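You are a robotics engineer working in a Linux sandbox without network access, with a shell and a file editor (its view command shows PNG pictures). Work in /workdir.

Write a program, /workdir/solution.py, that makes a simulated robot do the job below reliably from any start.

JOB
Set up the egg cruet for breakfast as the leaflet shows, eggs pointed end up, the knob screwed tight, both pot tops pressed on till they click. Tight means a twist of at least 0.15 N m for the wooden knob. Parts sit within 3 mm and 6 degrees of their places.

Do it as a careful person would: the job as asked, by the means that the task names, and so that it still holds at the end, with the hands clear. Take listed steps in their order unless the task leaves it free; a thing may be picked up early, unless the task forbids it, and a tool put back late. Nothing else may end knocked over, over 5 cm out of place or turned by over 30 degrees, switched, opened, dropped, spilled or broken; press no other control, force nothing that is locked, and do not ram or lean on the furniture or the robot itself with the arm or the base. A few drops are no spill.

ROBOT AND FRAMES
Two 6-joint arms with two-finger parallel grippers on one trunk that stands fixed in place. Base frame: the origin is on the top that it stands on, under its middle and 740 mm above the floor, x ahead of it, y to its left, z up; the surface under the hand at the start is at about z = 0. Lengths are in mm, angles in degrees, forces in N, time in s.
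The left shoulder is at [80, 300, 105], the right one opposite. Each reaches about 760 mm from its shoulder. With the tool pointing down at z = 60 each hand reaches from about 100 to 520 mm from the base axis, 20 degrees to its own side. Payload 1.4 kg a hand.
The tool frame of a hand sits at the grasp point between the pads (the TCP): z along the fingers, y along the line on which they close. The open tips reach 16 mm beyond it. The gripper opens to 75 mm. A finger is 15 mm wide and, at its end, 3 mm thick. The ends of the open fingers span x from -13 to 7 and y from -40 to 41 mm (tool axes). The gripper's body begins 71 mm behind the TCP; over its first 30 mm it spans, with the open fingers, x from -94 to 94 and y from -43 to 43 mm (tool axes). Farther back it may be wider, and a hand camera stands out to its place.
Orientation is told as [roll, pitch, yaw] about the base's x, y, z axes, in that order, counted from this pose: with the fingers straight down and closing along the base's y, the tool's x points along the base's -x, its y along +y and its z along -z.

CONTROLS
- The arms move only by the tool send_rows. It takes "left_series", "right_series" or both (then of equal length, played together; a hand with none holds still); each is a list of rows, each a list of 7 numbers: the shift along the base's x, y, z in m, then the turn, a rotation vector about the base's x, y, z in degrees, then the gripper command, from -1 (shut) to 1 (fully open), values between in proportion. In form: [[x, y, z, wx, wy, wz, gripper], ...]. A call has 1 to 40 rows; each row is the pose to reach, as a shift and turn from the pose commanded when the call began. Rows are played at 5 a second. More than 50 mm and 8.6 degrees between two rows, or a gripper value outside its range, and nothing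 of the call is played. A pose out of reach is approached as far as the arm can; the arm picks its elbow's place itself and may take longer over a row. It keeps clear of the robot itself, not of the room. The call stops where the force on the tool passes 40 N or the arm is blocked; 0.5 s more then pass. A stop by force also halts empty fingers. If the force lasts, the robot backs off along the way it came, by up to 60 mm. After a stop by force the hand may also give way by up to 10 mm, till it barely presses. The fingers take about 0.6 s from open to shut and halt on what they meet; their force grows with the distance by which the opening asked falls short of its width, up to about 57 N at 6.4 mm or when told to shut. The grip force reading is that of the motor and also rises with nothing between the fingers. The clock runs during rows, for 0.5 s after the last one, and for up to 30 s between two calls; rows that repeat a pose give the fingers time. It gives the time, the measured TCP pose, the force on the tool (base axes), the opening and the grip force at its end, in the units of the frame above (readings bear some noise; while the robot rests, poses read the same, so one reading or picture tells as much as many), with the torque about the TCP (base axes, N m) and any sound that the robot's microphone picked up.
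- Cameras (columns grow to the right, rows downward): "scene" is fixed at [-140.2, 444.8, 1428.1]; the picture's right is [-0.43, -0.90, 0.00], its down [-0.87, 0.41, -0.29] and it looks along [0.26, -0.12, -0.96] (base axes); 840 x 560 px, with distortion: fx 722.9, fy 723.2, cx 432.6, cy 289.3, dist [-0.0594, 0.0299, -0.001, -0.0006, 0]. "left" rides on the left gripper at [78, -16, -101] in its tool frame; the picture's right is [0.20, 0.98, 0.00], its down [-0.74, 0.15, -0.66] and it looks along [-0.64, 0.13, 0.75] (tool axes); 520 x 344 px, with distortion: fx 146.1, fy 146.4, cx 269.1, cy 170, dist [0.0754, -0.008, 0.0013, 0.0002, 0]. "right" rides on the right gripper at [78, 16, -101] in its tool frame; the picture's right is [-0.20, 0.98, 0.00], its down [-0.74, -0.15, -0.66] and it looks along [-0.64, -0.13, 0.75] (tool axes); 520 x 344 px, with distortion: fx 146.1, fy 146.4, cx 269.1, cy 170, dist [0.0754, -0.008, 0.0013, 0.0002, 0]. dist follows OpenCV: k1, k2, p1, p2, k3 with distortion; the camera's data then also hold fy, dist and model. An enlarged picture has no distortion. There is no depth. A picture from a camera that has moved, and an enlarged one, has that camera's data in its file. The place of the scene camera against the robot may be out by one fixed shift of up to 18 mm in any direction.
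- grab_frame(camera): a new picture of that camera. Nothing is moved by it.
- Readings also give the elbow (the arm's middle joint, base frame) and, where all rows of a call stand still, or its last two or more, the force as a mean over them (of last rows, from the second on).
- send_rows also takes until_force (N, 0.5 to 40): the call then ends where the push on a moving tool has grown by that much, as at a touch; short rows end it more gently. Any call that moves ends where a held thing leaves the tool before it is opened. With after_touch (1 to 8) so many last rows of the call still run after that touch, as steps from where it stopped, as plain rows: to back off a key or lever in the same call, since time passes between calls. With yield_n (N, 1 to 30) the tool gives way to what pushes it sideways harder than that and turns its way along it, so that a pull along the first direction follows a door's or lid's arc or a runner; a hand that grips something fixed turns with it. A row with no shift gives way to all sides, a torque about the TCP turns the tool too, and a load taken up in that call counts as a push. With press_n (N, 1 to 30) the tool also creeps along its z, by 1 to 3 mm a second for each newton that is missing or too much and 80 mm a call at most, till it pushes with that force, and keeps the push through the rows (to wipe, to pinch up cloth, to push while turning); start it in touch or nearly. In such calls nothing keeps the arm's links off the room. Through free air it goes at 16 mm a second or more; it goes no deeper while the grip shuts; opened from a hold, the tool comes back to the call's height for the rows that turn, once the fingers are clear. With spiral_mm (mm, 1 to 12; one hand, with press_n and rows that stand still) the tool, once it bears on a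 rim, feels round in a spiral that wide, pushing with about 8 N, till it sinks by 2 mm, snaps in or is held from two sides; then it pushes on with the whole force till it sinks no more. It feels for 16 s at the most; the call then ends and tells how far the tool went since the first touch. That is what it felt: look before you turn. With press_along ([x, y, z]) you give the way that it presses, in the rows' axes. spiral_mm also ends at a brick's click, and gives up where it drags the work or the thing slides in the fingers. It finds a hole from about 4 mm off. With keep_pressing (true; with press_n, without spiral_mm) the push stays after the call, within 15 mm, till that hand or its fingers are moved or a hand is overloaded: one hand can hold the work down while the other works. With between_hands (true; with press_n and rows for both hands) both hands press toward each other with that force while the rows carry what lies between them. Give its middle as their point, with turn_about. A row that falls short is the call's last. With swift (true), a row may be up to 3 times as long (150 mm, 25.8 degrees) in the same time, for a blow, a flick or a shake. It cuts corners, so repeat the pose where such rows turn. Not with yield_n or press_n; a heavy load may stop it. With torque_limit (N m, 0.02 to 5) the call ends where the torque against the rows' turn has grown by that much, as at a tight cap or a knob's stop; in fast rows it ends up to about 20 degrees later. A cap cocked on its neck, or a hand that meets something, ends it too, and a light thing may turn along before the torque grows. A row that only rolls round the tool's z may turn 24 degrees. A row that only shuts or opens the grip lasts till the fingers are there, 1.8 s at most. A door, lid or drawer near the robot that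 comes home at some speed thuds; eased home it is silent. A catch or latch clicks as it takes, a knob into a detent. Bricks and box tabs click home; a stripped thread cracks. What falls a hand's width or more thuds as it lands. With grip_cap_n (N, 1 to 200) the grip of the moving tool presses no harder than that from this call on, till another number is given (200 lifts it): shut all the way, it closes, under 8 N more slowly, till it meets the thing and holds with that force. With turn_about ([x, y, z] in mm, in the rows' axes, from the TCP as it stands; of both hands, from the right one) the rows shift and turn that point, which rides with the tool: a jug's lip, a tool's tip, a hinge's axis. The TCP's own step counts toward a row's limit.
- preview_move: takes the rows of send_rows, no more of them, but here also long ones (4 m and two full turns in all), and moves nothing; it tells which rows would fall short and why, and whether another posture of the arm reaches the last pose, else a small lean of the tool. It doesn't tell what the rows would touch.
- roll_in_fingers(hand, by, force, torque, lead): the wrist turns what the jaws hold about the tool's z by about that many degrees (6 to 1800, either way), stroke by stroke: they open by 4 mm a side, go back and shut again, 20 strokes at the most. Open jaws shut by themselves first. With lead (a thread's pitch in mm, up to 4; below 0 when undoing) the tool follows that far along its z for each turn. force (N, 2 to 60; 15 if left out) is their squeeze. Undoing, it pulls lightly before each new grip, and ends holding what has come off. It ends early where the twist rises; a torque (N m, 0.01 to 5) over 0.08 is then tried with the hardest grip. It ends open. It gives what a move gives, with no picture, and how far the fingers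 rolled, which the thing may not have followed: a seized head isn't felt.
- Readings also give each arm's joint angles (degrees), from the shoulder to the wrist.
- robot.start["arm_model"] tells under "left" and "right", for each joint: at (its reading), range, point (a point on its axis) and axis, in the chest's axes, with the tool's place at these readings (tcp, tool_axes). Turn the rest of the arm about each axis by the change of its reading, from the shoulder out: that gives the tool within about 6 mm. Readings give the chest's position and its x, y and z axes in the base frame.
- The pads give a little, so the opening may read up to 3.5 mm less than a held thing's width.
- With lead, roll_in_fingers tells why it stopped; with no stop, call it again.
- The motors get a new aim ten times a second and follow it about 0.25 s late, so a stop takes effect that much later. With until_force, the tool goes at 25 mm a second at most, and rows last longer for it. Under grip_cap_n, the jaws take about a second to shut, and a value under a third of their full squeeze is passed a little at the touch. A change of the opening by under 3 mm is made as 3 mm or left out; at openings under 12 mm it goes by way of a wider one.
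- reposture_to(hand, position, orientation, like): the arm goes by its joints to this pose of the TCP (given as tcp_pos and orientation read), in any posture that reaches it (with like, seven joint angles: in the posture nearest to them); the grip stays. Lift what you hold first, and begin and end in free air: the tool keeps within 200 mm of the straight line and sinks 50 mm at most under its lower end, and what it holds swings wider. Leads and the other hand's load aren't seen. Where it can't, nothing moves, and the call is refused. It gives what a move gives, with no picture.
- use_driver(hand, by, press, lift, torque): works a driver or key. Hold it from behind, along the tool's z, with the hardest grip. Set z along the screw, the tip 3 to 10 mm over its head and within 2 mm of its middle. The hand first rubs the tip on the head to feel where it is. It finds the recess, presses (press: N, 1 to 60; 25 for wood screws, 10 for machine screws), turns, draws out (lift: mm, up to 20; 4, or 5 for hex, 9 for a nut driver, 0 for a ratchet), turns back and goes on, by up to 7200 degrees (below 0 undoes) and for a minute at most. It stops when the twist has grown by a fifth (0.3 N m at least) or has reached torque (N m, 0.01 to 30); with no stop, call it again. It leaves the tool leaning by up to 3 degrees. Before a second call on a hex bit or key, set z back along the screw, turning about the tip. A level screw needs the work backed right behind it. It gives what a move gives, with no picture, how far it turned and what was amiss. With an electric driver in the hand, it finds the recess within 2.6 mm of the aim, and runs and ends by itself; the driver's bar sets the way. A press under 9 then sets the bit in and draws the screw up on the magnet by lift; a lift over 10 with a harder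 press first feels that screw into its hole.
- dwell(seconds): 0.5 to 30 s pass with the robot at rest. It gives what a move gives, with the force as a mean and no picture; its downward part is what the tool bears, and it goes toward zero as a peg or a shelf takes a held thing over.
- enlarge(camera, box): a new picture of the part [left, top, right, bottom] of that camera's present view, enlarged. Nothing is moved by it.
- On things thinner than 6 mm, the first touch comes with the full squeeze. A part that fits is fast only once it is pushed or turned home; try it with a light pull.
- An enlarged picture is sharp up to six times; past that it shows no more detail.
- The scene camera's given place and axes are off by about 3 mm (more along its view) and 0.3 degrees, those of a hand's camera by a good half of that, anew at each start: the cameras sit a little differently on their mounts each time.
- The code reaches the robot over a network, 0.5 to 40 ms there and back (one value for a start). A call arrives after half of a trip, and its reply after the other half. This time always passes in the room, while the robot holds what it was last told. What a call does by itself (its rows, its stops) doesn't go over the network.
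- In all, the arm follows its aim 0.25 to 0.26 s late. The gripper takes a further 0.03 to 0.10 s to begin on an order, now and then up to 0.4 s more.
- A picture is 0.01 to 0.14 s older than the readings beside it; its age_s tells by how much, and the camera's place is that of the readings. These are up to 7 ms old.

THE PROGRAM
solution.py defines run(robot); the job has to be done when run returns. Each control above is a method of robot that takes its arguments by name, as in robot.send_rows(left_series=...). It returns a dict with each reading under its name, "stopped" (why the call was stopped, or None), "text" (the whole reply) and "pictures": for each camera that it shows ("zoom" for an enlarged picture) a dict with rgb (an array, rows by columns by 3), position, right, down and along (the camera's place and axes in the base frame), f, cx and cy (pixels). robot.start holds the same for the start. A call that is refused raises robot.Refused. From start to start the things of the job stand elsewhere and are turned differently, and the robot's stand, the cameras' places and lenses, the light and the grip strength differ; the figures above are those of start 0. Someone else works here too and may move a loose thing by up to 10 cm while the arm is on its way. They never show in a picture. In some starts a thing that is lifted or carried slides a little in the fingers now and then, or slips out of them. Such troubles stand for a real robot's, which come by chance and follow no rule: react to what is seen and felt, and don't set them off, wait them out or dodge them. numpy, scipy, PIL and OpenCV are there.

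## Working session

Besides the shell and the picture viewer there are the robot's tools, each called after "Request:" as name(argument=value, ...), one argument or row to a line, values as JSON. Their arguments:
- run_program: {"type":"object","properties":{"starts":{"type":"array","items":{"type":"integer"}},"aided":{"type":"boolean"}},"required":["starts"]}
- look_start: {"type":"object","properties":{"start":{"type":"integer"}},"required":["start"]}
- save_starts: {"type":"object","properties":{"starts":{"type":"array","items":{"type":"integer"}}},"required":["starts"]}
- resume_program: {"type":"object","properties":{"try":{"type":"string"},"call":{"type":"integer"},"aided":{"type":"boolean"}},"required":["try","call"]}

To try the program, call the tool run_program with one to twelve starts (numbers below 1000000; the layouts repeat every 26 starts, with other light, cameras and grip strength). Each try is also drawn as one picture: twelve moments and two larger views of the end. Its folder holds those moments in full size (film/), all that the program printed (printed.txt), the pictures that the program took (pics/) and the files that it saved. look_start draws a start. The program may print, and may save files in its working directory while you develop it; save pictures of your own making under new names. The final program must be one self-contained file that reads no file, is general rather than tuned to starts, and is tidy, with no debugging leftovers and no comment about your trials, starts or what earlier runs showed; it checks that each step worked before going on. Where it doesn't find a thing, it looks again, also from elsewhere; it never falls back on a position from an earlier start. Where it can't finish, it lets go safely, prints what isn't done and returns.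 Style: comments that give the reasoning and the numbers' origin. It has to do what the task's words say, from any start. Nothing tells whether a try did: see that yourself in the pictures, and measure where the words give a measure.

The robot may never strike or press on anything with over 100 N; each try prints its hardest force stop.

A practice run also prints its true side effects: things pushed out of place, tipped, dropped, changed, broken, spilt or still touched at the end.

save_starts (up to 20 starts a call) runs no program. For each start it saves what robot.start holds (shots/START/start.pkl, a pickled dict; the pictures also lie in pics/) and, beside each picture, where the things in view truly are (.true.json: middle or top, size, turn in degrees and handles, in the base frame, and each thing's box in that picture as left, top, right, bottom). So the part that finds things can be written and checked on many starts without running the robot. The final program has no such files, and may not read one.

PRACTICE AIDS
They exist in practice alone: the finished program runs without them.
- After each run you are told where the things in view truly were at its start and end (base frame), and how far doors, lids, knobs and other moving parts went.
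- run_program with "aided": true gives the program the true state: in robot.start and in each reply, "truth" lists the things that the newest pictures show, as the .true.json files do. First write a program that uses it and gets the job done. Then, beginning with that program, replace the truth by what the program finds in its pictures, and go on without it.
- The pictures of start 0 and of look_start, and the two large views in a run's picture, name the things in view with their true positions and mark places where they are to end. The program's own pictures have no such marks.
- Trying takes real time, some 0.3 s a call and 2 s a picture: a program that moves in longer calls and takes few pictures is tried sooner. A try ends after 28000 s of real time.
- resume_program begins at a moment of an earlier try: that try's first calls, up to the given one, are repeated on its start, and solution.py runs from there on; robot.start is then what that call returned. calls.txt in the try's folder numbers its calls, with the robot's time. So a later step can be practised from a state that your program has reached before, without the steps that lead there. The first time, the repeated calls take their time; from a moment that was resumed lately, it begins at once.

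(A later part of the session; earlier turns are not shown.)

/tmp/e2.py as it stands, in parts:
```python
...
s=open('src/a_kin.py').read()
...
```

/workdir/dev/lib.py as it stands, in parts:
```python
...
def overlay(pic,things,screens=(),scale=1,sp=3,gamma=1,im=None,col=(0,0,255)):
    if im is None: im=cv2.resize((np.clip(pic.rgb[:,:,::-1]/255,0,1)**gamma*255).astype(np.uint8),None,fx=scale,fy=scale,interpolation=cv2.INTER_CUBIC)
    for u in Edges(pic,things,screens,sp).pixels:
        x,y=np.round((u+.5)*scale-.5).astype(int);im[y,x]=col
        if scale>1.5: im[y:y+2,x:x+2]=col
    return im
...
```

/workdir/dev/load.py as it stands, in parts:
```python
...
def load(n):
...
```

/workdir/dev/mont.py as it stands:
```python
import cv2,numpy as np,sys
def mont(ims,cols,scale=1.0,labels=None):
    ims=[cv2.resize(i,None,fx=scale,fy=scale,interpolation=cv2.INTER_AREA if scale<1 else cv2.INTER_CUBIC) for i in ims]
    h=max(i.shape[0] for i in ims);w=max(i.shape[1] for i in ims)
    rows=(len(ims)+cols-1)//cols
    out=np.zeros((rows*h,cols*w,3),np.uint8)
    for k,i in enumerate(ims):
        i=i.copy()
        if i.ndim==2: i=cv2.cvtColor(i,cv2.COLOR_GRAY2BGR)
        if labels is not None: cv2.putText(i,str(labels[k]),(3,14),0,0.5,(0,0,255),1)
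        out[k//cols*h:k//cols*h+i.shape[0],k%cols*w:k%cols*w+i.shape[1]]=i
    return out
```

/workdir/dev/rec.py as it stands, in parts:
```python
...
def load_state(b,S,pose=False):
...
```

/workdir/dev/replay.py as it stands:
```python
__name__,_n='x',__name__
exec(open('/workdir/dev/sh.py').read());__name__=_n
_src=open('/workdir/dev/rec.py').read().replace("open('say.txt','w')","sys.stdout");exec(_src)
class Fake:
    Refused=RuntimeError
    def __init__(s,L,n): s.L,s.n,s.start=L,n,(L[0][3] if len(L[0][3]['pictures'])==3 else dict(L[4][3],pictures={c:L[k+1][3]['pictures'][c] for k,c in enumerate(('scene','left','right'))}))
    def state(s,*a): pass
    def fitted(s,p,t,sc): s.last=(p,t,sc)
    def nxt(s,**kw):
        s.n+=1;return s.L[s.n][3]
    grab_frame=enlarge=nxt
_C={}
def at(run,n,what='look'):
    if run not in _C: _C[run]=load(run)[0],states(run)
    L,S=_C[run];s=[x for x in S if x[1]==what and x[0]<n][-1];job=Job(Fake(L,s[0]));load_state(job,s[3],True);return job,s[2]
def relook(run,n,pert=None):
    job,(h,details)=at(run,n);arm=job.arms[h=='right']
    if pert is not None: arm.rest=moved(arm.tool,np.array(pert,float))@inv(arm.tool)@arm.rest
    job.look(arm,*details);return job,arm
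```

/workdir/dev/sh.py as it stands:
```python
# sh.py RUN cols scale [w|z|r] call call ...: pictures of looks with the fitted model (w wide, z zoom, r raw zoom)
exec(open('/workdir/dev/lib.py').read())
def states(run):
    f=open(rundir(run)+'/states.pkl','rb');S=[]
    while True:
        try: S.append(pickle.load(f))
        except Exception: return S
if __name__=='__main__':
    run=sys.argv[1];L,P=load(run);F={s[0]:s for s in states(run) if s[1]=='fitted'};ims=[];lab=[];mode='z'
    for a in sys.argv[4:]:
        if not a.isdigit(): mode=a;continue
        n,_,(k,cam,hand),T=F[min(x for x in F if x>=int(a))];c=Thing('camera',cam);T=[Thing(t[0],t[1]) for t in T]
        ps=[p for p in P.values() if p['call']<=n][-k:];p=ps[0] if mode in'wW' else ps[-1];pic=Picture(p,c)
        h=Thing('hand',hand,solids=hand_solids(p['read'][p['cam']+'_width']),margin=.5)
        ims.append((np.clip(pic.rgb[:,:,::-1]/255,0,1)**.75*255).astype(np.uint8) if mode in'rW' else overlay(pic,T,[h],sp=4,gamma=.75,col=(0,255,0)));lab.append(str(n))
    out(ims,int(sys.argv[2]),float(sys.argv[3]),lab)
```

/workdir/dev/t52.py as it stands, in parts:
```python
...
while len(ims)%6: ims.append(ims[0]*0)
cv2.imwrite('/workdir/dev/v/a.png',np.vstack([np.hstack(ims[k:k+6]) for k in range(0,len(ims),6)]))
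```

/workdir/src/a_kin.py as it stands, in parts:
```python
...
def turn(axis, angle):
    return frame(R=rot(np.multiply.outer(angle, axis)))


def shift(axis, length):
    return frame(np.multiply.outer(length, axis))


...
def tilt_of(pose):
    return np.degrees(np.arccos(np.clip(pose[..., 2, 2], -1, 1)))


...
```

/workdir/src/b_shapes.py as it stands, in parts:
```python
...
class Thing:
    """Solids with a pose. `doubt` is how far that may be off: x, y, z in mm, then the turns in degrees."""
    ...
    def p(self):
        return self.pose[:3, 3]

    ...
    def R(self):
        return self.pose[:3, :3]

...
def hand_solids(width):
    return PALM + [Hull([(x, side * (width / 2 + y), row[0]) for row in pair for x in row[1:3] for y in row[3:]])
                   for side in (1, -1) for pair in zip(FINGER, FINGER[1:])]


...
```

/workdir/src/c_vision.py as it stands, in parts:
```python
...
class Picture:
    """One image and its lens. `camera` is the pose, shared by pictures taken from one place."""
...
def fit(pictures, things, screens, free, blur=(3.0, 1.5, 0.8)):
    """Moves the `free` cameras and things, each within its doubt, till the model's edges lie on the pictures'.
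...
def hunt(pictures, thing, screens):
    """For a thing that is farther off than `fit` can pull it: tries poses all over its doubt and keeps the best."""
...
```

```bash
cd /workdir; g(){ awk -v p="$2" '$0~p{k=1} k' runs/039_start$1/say.txt | grep -E "DROP|MOVE|PLACED|TROUBLE|LOST|!!|MISSED|BARRED|SLID|cand|shut|lifted|second look|double" | cut -c1-165 | head -$3; echo ======; }; g 240 "DROP egg" 24; g 242 "DROP knob" 22; g 243 "DROP silver" 22
```

```text
492 DROP egg [312.93 135.13 228.28]
493   !! left None thud 53.5 [-0.6  1.6 -2. ]
494 TROUBLE the egg has slipped out 
494 LOST egg [310.25 132.73 232.09] 0.77 154.0
680 MOVE egg left 3.53 [302. 352.   4.] to [308.  42.  40.] lean 15 yaw 15 
690   shut 40.3 7.3 [-0.15 -0.2  -0.78  0.26  0.24  0.26] [-0.2  0.1  1. ]
693   lifted 40.3 tilt 0.73 [ 0.3  0.7 -1.9]
715   PLACED egg 0.8 138.0 [-0.94  0.32  0.95] 0.86 0.0
715   double 0.0
717 MOVE egg left 3.55 [397. 352.   4.] to [203. 128.  40.] lean 15 yaw 15 
727   shut 40.3 6.9 [-0.66 -0.45 -1.32 -0.24  0.29 -0.13] [1.6 1.5 0.9]
730   lifted 40.3 tilt 0.85 [-0.1  0.3 -2.4]
746   PLACED egg 0.8 130.0 [-0.8  -0.03 -0.73] 0.88 -0.0
746   double 0.0
748 MOVE egg left 3.51 [398. 435.   4.] to [299. 138.  40.] lean 15 yaw 30 
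762   shut 41.2 6.7 [-0.05 -0.5  -1.58 -0.07 -0.13 -0.27] [0.4 0.6 1.3]
765   lifted 41.2 tilt 0.88 [-0.4  0.1 -2.5]
774   held 0.27 0.45 SLID [ 0.6   0.97  0.85 -0.88  0.06  0.  ] 41.2
793   PLACED egg 0.34 184.0 [-5.59 16.19  3.34] 10.89 -0.46
793   double 0.07
793 TROUBLE the egg does not sit right 
796 MOVE egg left 5.38 [296. 150.  43.] to [298. 138.  40.] lean 5 yaw -90 
803   shut 0.0 42.3 [ 0.19  0.26 -1.07  0.74  0.48 -0.31] [ 1.9 -0.9  0.9]
803 LOST egg [297.28 150.32  43.47] 0.08 204.0
======
679 DROP knob [258.24  31.03  96.13]
681 TROUBLE the knob has slipped out 
681 LOST knob [260.47  31.21  99.28] 0.87 106.0
688 cand knob 0.64>0.63@296,16/4 0.63>0.48@312,-2/85
698 cand knob 0.86>1.06@295,15/4 0.59>0.30@289,34/88
701 MOVE knob left 0.0 [295.  16.   4.] to [332. 214. 113.] lean 15 yaw -45 
706   second look knob 0.2 138.0 [ 0.05 -0.07  0.   -0.    0.   -0.  ]
706 LOST knob [295.96  15.61   4.  ] 0.2 148.0
706 TROUBLE the knob is not where it was 
712 cand knob 0.77>0.58@297,15/4
722 cand knob 0.87>0.92@295,15/4 0.56>0.29@289,34/87
725 MOVE knob left 0.0 [295.  16.   4.] to [332. 214. 113.] lean 15 yaw -45 
730   second look knob 0.19 138.0 [ 0.13 -0.06  0.    0.    0.   -0.  ]
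730 LOST knob [296.04  15.86   4.  ] 0.19 148.0
730 TROUBLE the knob is not where it was 
736 cand knob 0.79>0.40@297,15/4
746 cand knob 0.86>0.76@295,15/4 0.58>0.30@289,35/83
749 MOVE knob left 0.0 [295.  16.   4.] to [332. 214. 113.] lean 15 yaw -45 
754   second look knob 0.19 140.0 [ 0.07 -0.11  0.    0.    0.   -0.  ]
754 LOST knob [295.62  15.65   4.  ] 0.19 148.0
754 TROUBLE the knob is not where it was 
760 cand knob 0.79>0.25@297,16/4
======
386 DROP silver [364.45 156.82 212.91]
387   !! left None thud 42.9 [ 0.8 -0.2  0.6]
388 TROUBLE the silver has slipped out 
388 LOST silver [362.47 158.54 213.05] 0.83 96.0
393 cand top 0.84>0.73@394,75/92 0.75>0.61@388,78/87
406 cand top 0.62>1.02@393,77/78 0.71>0.80@394,85/15 0.67>0.66@387,83/161 0.76>0.55@386,83/6 0.61>0.52@83,223/88 0.60>0.49@69,-213/88
409 MOVE silver left 17.64 [393.  77.  16.] to [323. 313.  60.] lean -60 yaw 180 
414   second look silver 0.26 80.0 [ 1.3  -1.84  0.    0.   -0.    0.59]
414 LOST silver [394.11  76.61  15.71] 0.26 83.0
414 TROUBLE the silver is not where it was 
422 cand top 0.92>0.61@393,76/88 0.65>0.59@389,79/85 0.76>0.53@313,36/95 0.56>0.36@394,78/4 0.56>0.32@328,47/90
436 cand top 0.61>0.84@393,77/78 0.79>0.78@393,85/15 0.72>0.68@387,83/161 0.66>0.57@466,-180/87 0.59>0.55@324,314/0 0.65>0.53@69,-213/91
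439 MOVE silver left 17.65 [393.  77.  16.] to [322. 313.  60.] lean -60 yaw 180 
444   second look silver 0.24 71.0 [ 1.03 -1.26 -0.   -0.   -0.   -0.77]
444 LOST silver [394.42  77.33  15.28] 0.24 78.0
444 TROUBLE the silver is not where it was 
453 cand top 0.80>0.65@389,79/91 0.88>0.56@312,37/94 0.56>0.48@342,-16/88 0.84>0.48@393,76/87 0.60>0.41@394,78/3
466 cand top 0.80>0.78@394,85/16 0.64>0.71@393,77/78 0.72>0.68@387,83/160 0.71>0.57@387,83/7 0.66>0.56@467,-180/90 0.65>0.26@356,-2/93
466 MOVE silver left inf [394.  85.   4.] to [322. 313.  60.] lean -45 yaw 0 
466 LOST silver [393.68  85.2    4.3 ] 0.24 78.0
466 TROUBLE no hand can bring the silver to its place 
478 cand top 0.65>0.70@393,77/78 0.71>0.68@387,83/160 0.81>0.62@393,86/15 0.67>0.60@467,-180/89 0.74>0.56@386,83/6 0.70>0.51@348,16/93
======
```

```bash
cd /workdir && export OMP_NUM_THREADS=1 && cat > dev/pic.py <<'EOF'
# pic.py cols scale RUN call call ... RUN call ...: raw pictures by call number
exec(open('/workdir/dev/load.py').read())
cols,sc=int(sys.argv[1]),float(sys.argv[2]);I=[]
for a in sys.argv[3:]:
    if '_' in a: run=a;P=load(a)[1];continue
    n=max(k for k in P if isinstance(k,int) and k<=int(a));im=cv2.resize(((P[n]['rgb'][:,:,::-1]/255)**.75*255).astype(np.uint8),(int(520*sc),int(344*sc)),interpolation=cv2.INTER_AREA);cv2.putText(im,f'{run} {n}',(4,16),0,.5,(0,255,255));I.append(im)
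while len(I)%cols: I.append(I[0]*0)
cv2.imwrite('/workdir/dev/v/a.png',np.vstack([np.hstack(I[k:k+cols]) for k in range(0,len(I),cols)]))
EOF
rm -f dev/v/a.png; python dev/pic.py 3 0.8 39_240 496 774 793 39_242 698 705 704 39_243 406 413 393
```

```text
(no output)
```

View /workdir/dev/v/a.png

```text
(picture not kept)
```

```bash
cd /workdir && export OMP_NUM_THREADS=1; g(){ awk -v p="$2" '$0~p{k=1} k' runs/039_start$1/say.txt | grep -E "DROP|MOVE|PLACED|TROUBLE|LOST|!!|MISSED|BARRED|SLID|cand|shut|lifted|second look" | cut -c1-135 | head -$3; echo ======; }; g 244 "DROP spoon" 9; g 245 "DROP cup" 40; g 239 "DROP spoon" 22; g 241 "DROP egg" 16; rm -f dev/v/a.png; n=$(grep "DROP spoon" runs/039_start244/say.txt | cut -d' ' -f1); m=$(grep "DROP cup" runs/039_start245/say.txt | cut -d' ' -f1); python dev/pic.py 2 1.1 39_244 $((n+4)) $((n+5)) 39_245 $((m+5)) $((m+9))
```

```text
840 DROP spoon [ 408.55 -256.53  209.92]
841   !! right None thud, thud 32.9 [3.5 0.2 5. ]
842 TROUBLE the spoon has slipped out 
842 LOST spoon [ 407.92 -257.09  214.29] 0.71 282.0
854 cand spoon 0.58>0.39@268,716/95 0.60>0.37@368,-244/92 0.56>0.31@267,716/90
879 cand spoon 0.58>0.48@375,-252/91
892 cand spoon 0.57>0.74@591,-102/89
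912 cand spoon 0.57>0.40@268,716/95 0.63>0.36@368,-246/91 0.56>0.22@125,716/101
937 cand spoon 0.62>0.33@371,-249/91 0.57>0.31@372,-247/89
======
139 DROP cup [289.44 357.06  92.19]
140   !! left None thud 59.5 [-1.5 -0.6 -2.2]
141 TROUBLE the cup has slipped out 
141 LOST cup [289.93 357.45  94.99] 0.67 433.0
148 cand cup 0.66>0.53@292,356/84
176   second look column 0.47 225.0 [ 1.17 -0.73 -0.    0.    0.    0.  ]
211 cand cup 0.65>0.60@294,353/74
227   second look column 0.48 178.0 [ 2.2   0.56 -0.    0.    0.   -0.  ]
247   second look knob 0.68 150.0 [  1.27 -13.03   0.    -0.    -0.     2.63]
276   second look knob 0.59 204.0 [-2.88  5.41 -0.   -0.   -0.   -0.72]
321 MOVE cup left 0.24 [334. 318.   4.] to [317.  57.  14.] lean 15 yaw 0 
332   shut 52.5 9.7 [-0.45 -0.46 -1.56 -0.23 -0.13 -0.3 ] [0.9 0.7 1.3]
332 TROUBLE the fingers did not close on the cup 
336 MOVE cup left 0.38 [ 61. 470.   0.] to [317.  56.  14.] lean 15 yaw 135 
344   shut 48.0 13.9 [-0.51 -0.32 -0.49  0.65 -0.19  0.39] [-0.7  1.3  1.1]
347   lifted 48.0 tilt 0.54 [ 0.4 -0.6 -1.3]
366   second look gallery 0.45 409.0 [-0.19  0.1   0.    0.    0.   -0.04]
366   PLACED cup 0.7 515.0 [-0.25 -0.03 -0.59] 0.77 -0.0
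368 MOVE cup left 0.19 [238. 318.   4.] to [396. 167.  14.] lean 15 yaw -30 
372   second look cup 0.05 507.0 [0.06 0.12 0.   0.   0.   0.  ]
372 LOST cup [237.68 319.34   4.  ] 0.05 540.0
372 TROUBLE the cup is not where it was 
378 cand cup 0.98>1.13@220,373/1
380 MOVE cup left 0.22 [220. 373.   4.] to [396. 167.  14.] lean 15 yaw -15 
390   shut 47.4 14.2 [ 0.16 -0.36 -0.8   0.04  0.08 -0.2 ] [-0.1  0.8  1.4]
393   lifted 47.4 tilt 0.46 [ 0.6 -1.3 -2.2]
412   PLACED cup 0.66 539.0 [-0.78  0.25  0.13] 0.11 0.0
414 MOVE cup left 0.33 [334. 316.   4.] to [412.  72.  14.] lean 15 yaw 60 
427   shut 48.6 11.2 [-0.51 -0.26 -1.51  0.    0.25 -0.04] [ 0.3 -0.1  0.4]
430   lifted 48.6 tilt 0.65 [-0.2  0.3 -1.2]
434   held 0.60 0.77 SLID [-0.09  0.11  0.65 -0.04  0.42  0.  ] 48.6
437   held 0.22 0.73 SLID [ 0.26  0.21  0.53 -0.23 -0.83 -0.  ] 48.3
438   second look spoon 0.33 175.0 [ 1.39 -4.53  0.    0.    0.   -0.  ]
445   second look spoon 0.34 190.0 [ 0.92 -3.32  0.    0.    0.    0.  ]
449   second look spoon 0.33 197.0 [ 1.68 -3.39  0.    0.    0.    0.  ]
462   PLACED cup 0.71 540.0 [-0.45 -0.41  0.1 ] 0.12 0.0
462 TROUBLE found no cup 
472 cand cup 1.11>1.14@308,377/79
474 MOVE cup left 22.78 [308. 377.  20.] to [256.  16.  17.] lean 66 yaw 39 RELAY
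479   second look cup 0.39 264.0 [-0.37 -5.39  0.   -0.   -0.    2.33]
======
919 DROP spoon [ 440.37 -250.77  156.32]
920   !! right None thud 33.0 [ 0.2 -0.7 -0.2]
921 TROUBLE the spoon has slipped out 
921 LOST spoon [ 438.4  -247.15  157.59] 0.72 295.0
925 cand spoon 0.59>0.53@584,-150/93
935 cand spoon 1.03>0.93@162,-297/86 0.95>0.82@162,-297/80
938 MOVE spoon right 16.11 [ 162. -297.    5.] to [384.  58.  30.] lean 75 yaw 180 
955   shut 21.3 16.5 [-1.16 -0.65 -5.63  0.1  -0.41 -0.03] [0.2 0.  0. ]
959   lifted 20.9 tilt 94.72 [-0.3  0.3 -1.5]
959 TROUBLE the spoon has turned in the fingers 
961 MOVE spoon right 21.21 [ 160. -294.   23.] to [ 264. -317.    7.] lean 83 yaw 180 RELAY
965   held 0.24 0.77 SLID [-0.26 -0.88 -1.69  0.02  0.87 -0.51] 20.9
977   MISSED 2.7
979   held 0.34 0.77 SLID [ 0.16 -1.1  -1.28  0.05  0.84 -0.68] 20.9
996   PLACED spoon 0.77 418.0 [-0.14 -1.96  2.17] 89.66 0.48
1000 MOVE spoon left 12.27 [ 264. -319.    7.] to [343.  29.  30.] lean -45 yaw 0 
1024   shut 0.0 27.5 [ 0.1  -2.66 -0.63 -0.63 -0.14 -0.11] [-2.4  2.1  0.7]
1024 LOST spoon [ 262.97 -313.02    5.96] 0.64 188.0
1024 TROUBLE the fingers did not close on the spoon 
1031 cand spoon 1.04>1.14@273,-336/89 1.10>1.11@273,-332/91
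1035 MOVE spoon right 18.64 [ 273. -336.    5.] to [313.  70.  30.] lean 60 yaw 180 RELAY
1047   shut 21.1 16.5 [ 0.28  0.06 -6.31 -0.15 -0.   -0.15] [-0.2 -0.1  0. ]
======
555 DROP egg [449.93 491.25 121.84]
556   !! left None thud 53.2 [-1.  -0.8 -0.6]
557 TROUBLE the egg has slipped out 
557 LOST egg [450.34 491.03 130.38] 0.78 161.0
563 cand egg 0.63>0.74@436,484/0 0.77>0.48@448,466/95
571 cand egg 0.79>0.66@443,450/100
585 cand egg 0.94>0.62@417,502/95
594 cand egg 0.82>1.21@428,460/102 0.78>0.45@420,499/93
596 MOVE egg left 3.63 [438. 400.   4.] to [434. 145.  40.] lean 15 yaw 15 
606   shut 40.2 8.6 [-1.74 -0.19 -1.89 -0.27  0.09  0.11] [0.5 0.1 0.6]
609   lifted 40.2 tilt 0.92 [-1.1  0.3 -2.6]
613   held 0.57 0.75 SLID [-0.4   0.1   0.17 -0.17  0.04 -0.  ] 40.0
634   PLACED egg 0.72 171.0 [ 0.37 -0.91  0.3 ] 0.98 -0.01
636 MOVE egg left 3.54 [341. 401.   4.] to [316.  77.  40.] lean 15 yaw 30 
649   shut 41.2 6.8 [-0.58 -0.06 -1.14  0.05 -0.28 -0.01] [0.2 0.9 1.2]
652   lifted 41.2 tilt 0.78 [ 0.3  0.2 -1.2]
======
```

View /workdir/dev/v/a.png

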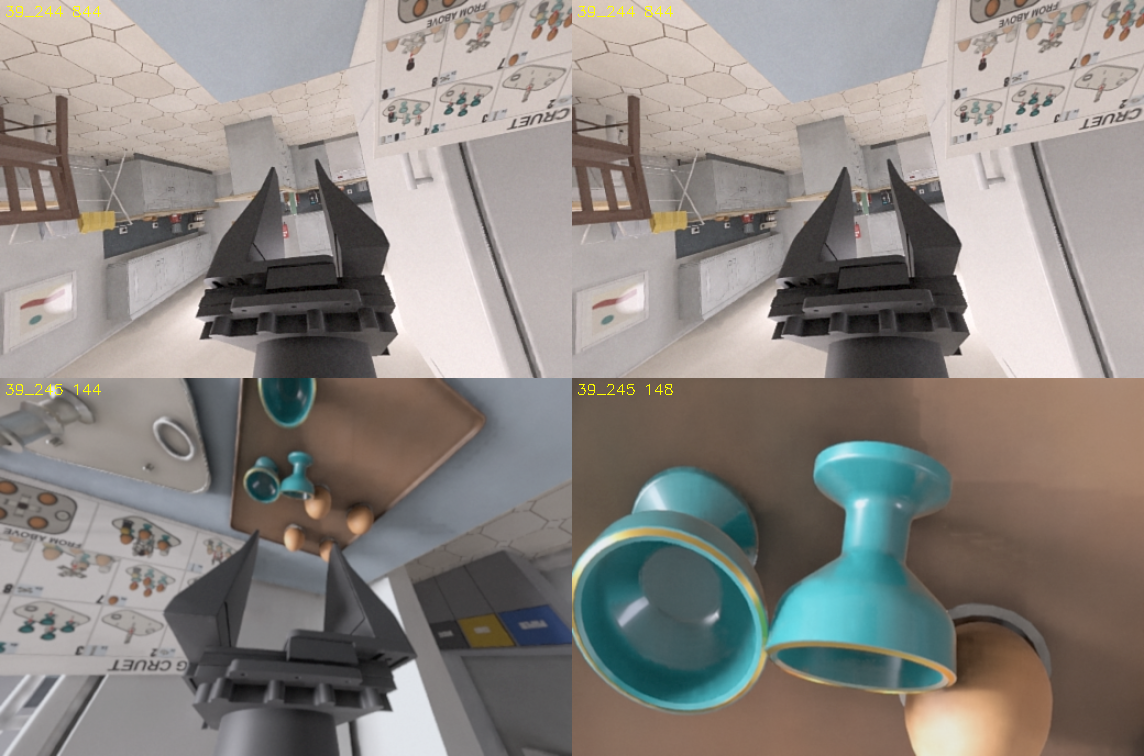

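```bash
cd /workdir && export OMP_NUM_THREADS=1; grep "cand spoon" runs/039_start244/say.txt | cut -c1-110 | sed -n '6,16p'; rm -f dev/v/a.png; python dev/pic.py 3 0.8 39_244 852 879 892 937 39_241 562 571 39_248 9999 39_245 211 472
```

```text
946 cand spoon 0.56>0.22@367,-688/88
968 cand spoon 0.58>0.51@300,-252/92
1199 cand spoon 0.55>0.42@367,-246/92 0.56>0.30@267,717/90
1217 cand spoon 0.64>0.52@369,-250/91 0.57>0.44@369,-251/94
1226 cand spoon 0.60>0.47@375,-254/90
1241 cand spoon 0.61>0.52@517,-107/89
1264 cand spoon 0.59>0.56@368,-247/93 0.59>0.49@368,-247/93 0.58>0.38@267,716/94 0.58>0.34@418,716/91 0.56>0.2
1297 cand spoon 0.77>0.76@364,-247/94 0.70>0.69@367,-249/90
1310 cand spoon 0.67>0.37@365,-249/90 0.61>0.23@365,-248/85
1320 cand spoon 0.63>0.45@368,-247/94 0.56>0.38@268,716/94
1340 cand spoon 0.55>0.51@297,-249/89 0.64>0.50@367,-250/93 0.56>0.37@367,-252/91
```

View /workdir/dev/v/a.png

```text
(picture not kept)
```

```bash
cd /workdir && export OMP_NUM_THREADS=1; cat > dev/t53.py <<'EOF'
exec(open('/workdir/dev/replay.py').read())
def shot(run,n):
    """picture of call n with its fitted camera, the screens, the job"""
    job,_=at(run,n+1,'look');L,S=_C[run];p=list(L[n][3]['pictures'].values())[0];st=[x for x in S if x[1] in('look','bring') and x[0]<=n][-1];load_state(job,st[3],True)
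    if p['cam']=='scene':
        st=[x for x in S if x[1] in('look','bring') and x[0]>=n][0];cam=Thing('camera',st[3]['more']['eye'][1]);scr=[job.stand]
    else:
        f=[x for x in S if x[1]=='fitted' and x[0]<=n][-1];cam=Thing('camera',f[2][1]);scr=[Thing('hand',f[2][2],solids=hand_solids(p['read'][p['cam']+'_width']),margin=.5)]
    return Picture(p,cam,job.gains[p['cam']]),scr,job
if __name__=='__main__':
    S=[shot('39_244',n) for n in(879,937,1297,1226)];P=[s[0] for s in S];R=[]
    c=[x for x in _C['39_244'][1] if x[1]=='cands' and x[0]==1297][0][3][0][2]
    for roll in range(0,360,20):
        t=Thing('spoon',shift(Z,4.)@c@turn(Z,float(roll)),(4,4,3,4,4,5));hunt(P[:2],t,S[0][1]);t.doubt=np.array([2,2,2,15,5,5.]);fit(P,[t],[],[t]);R.append((t.score,t.pose))
        print(roll,round(t.score,2),t.p,tilt_of(t.pose).round(1),np.degrees(np.arctan2(-t.R[2,1],-t.R[2,0])).round())
    t=Thing('spoon',max(R,key=lambda r:r[0])[1]);out([overlay(p,[t],[],sp=4,gamma=.75,col=(0,255,0)) for p in P],2,1.,list('abcd'))
EOF
rm -f dev/v/a.png; python dev/t53.py
```

```text
0 0.42 [ 364.84 -246.11   11.16] 91.3 137.0
20 0.42 [ 368.72 -249.2     7.23] 84.9 139.0
40 0.57 [ 368.1  -247.95    8.55] 84.9 90.0
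60 0.56 [ 368.08 -247.91    8.6 ] 84.9 90.0
80 0.33 [ 363.93 -247.57   12.95] 90.2 50.0
100 0.34 [ 364.08 -249.61   10.86] 87.9 50.0
120 0.3 [ 365.22 -250.6    11.78] 87.1 20.0
140 0.28 [ 364.45 -247.89   15.34] 92.3 16.0
160 0.4 [ 365.99 -247.03    9.98] 90.1 -43.0
180 0.39 [ 367.92 -248.29    8.68] 86.7 -55.0
200 0.39 [ 368.26 -248.48    8.42] 86.9 -55.0
220 0.39 [ 368.01 -248.32    8.66] 86.8 -56.0
240 0.33 [ 364.7  -245.83   10.96] 82.2 -83.0
260 0.35 [ 363.45 -249.97   10.83] 86.9 -130.0
280 0.35 [ 362.27 -248.56   12.71] 89.7 -129.0
300 0.29 [ 362.71 -245.75   14.34] 82.7 -146.0
320 0.43 [ 366.25 -247.11    9.78] 89.6 136.0
340 0.43 [ 365.45 -246.75   10.36] 90.4 136.0
```

View /workdir/dev/v/a.png

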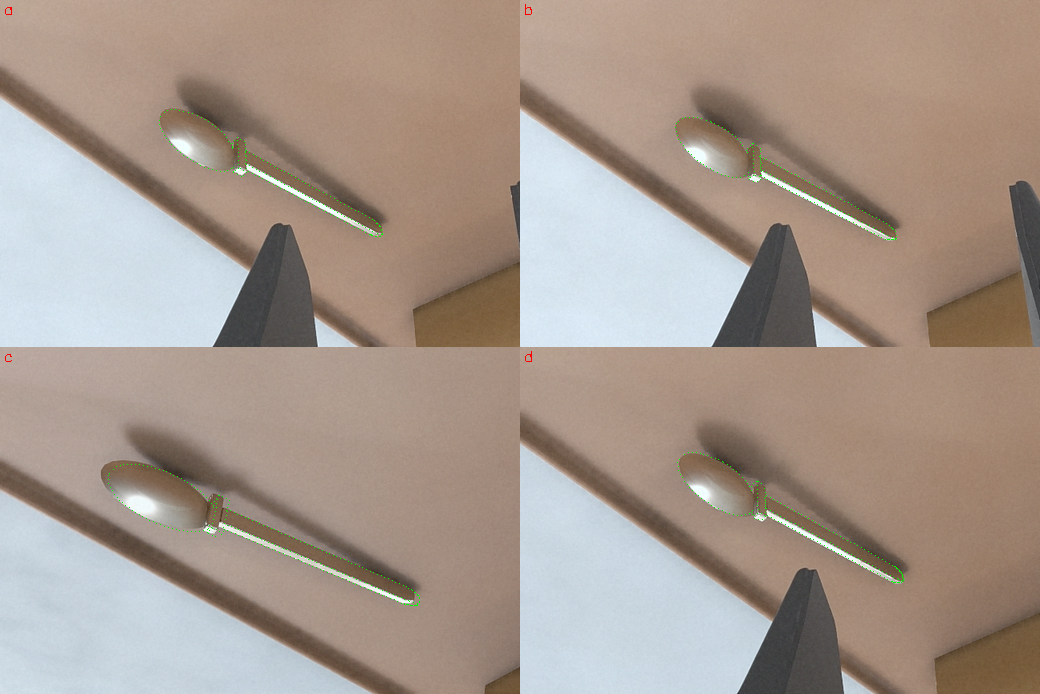

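```bash
cd /workdir; ls; wc -l src/*.py; ls runs | tail -15; cat dev/build.py
```

```text
dev
pics
runs
shots
solution.py
src
start0
   157 src/a_kin.py
   255 src/b_shapes.py
   226 src/c_vision.py
   186 src/d_arm.py
   113 src/e_scene.py
   407 src/f_bench.py
   210 src/g_plan.py
   116 src/h_scout.py
   436 src/i_job.py
  2106 total
037_start235
037_start236
037_start237
037_start238
038_start233
039_start239
039_start240
039_start241
039_start242
039_start243
039_start244
039_start245
039_start246
039_start247
039_start248
# build.py final | build.py main.py [RUN CALL]
import sys,glob,re,pickle,base64,zlib
sys.path.insert(0,'/workdir/dev')
src=''.join(open(f).read().rstrip('\n')+'\n\n\n' for f in sorted(glob.glob('/workdir/src/*.py')))
if sys.argv[1]=='final':
    src=''.join(l for l in src.splitlines(True) if '#DEV' not in l).rstrip('\n')+'\n'
else:
    src+=open('/workdir/dev/rec.py').read()+'\nSTATE=None\n'
    if len(sys.argv)>2:
        from load import rundir
        f=open(rundir(sys.argv[2])+'/states.pkl','rb');S=[]
        while True:
            try: S.append(pickle.load(f))
            except Exception: break
        s=[x for x in S if x[1] in('bring','look') and x[0]<=int(sys.argv[3])][-1];print('state at',s[0],s[1])
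        src+='STATE=_pk.loads(_zl.decompress(_b64.b64decode(%r)))\n'%base64.b64encode(zlib.compress(pickle.dumps(s[3])))
    src+=''.join(open('/workdir/dev/'+f).read()+'\n' for f in sys.argv[1].split(','))
open('/workdir/solution.py','w').write(src);compile(src,'s','exec');print(len(src.splitlines()),'lines')
```

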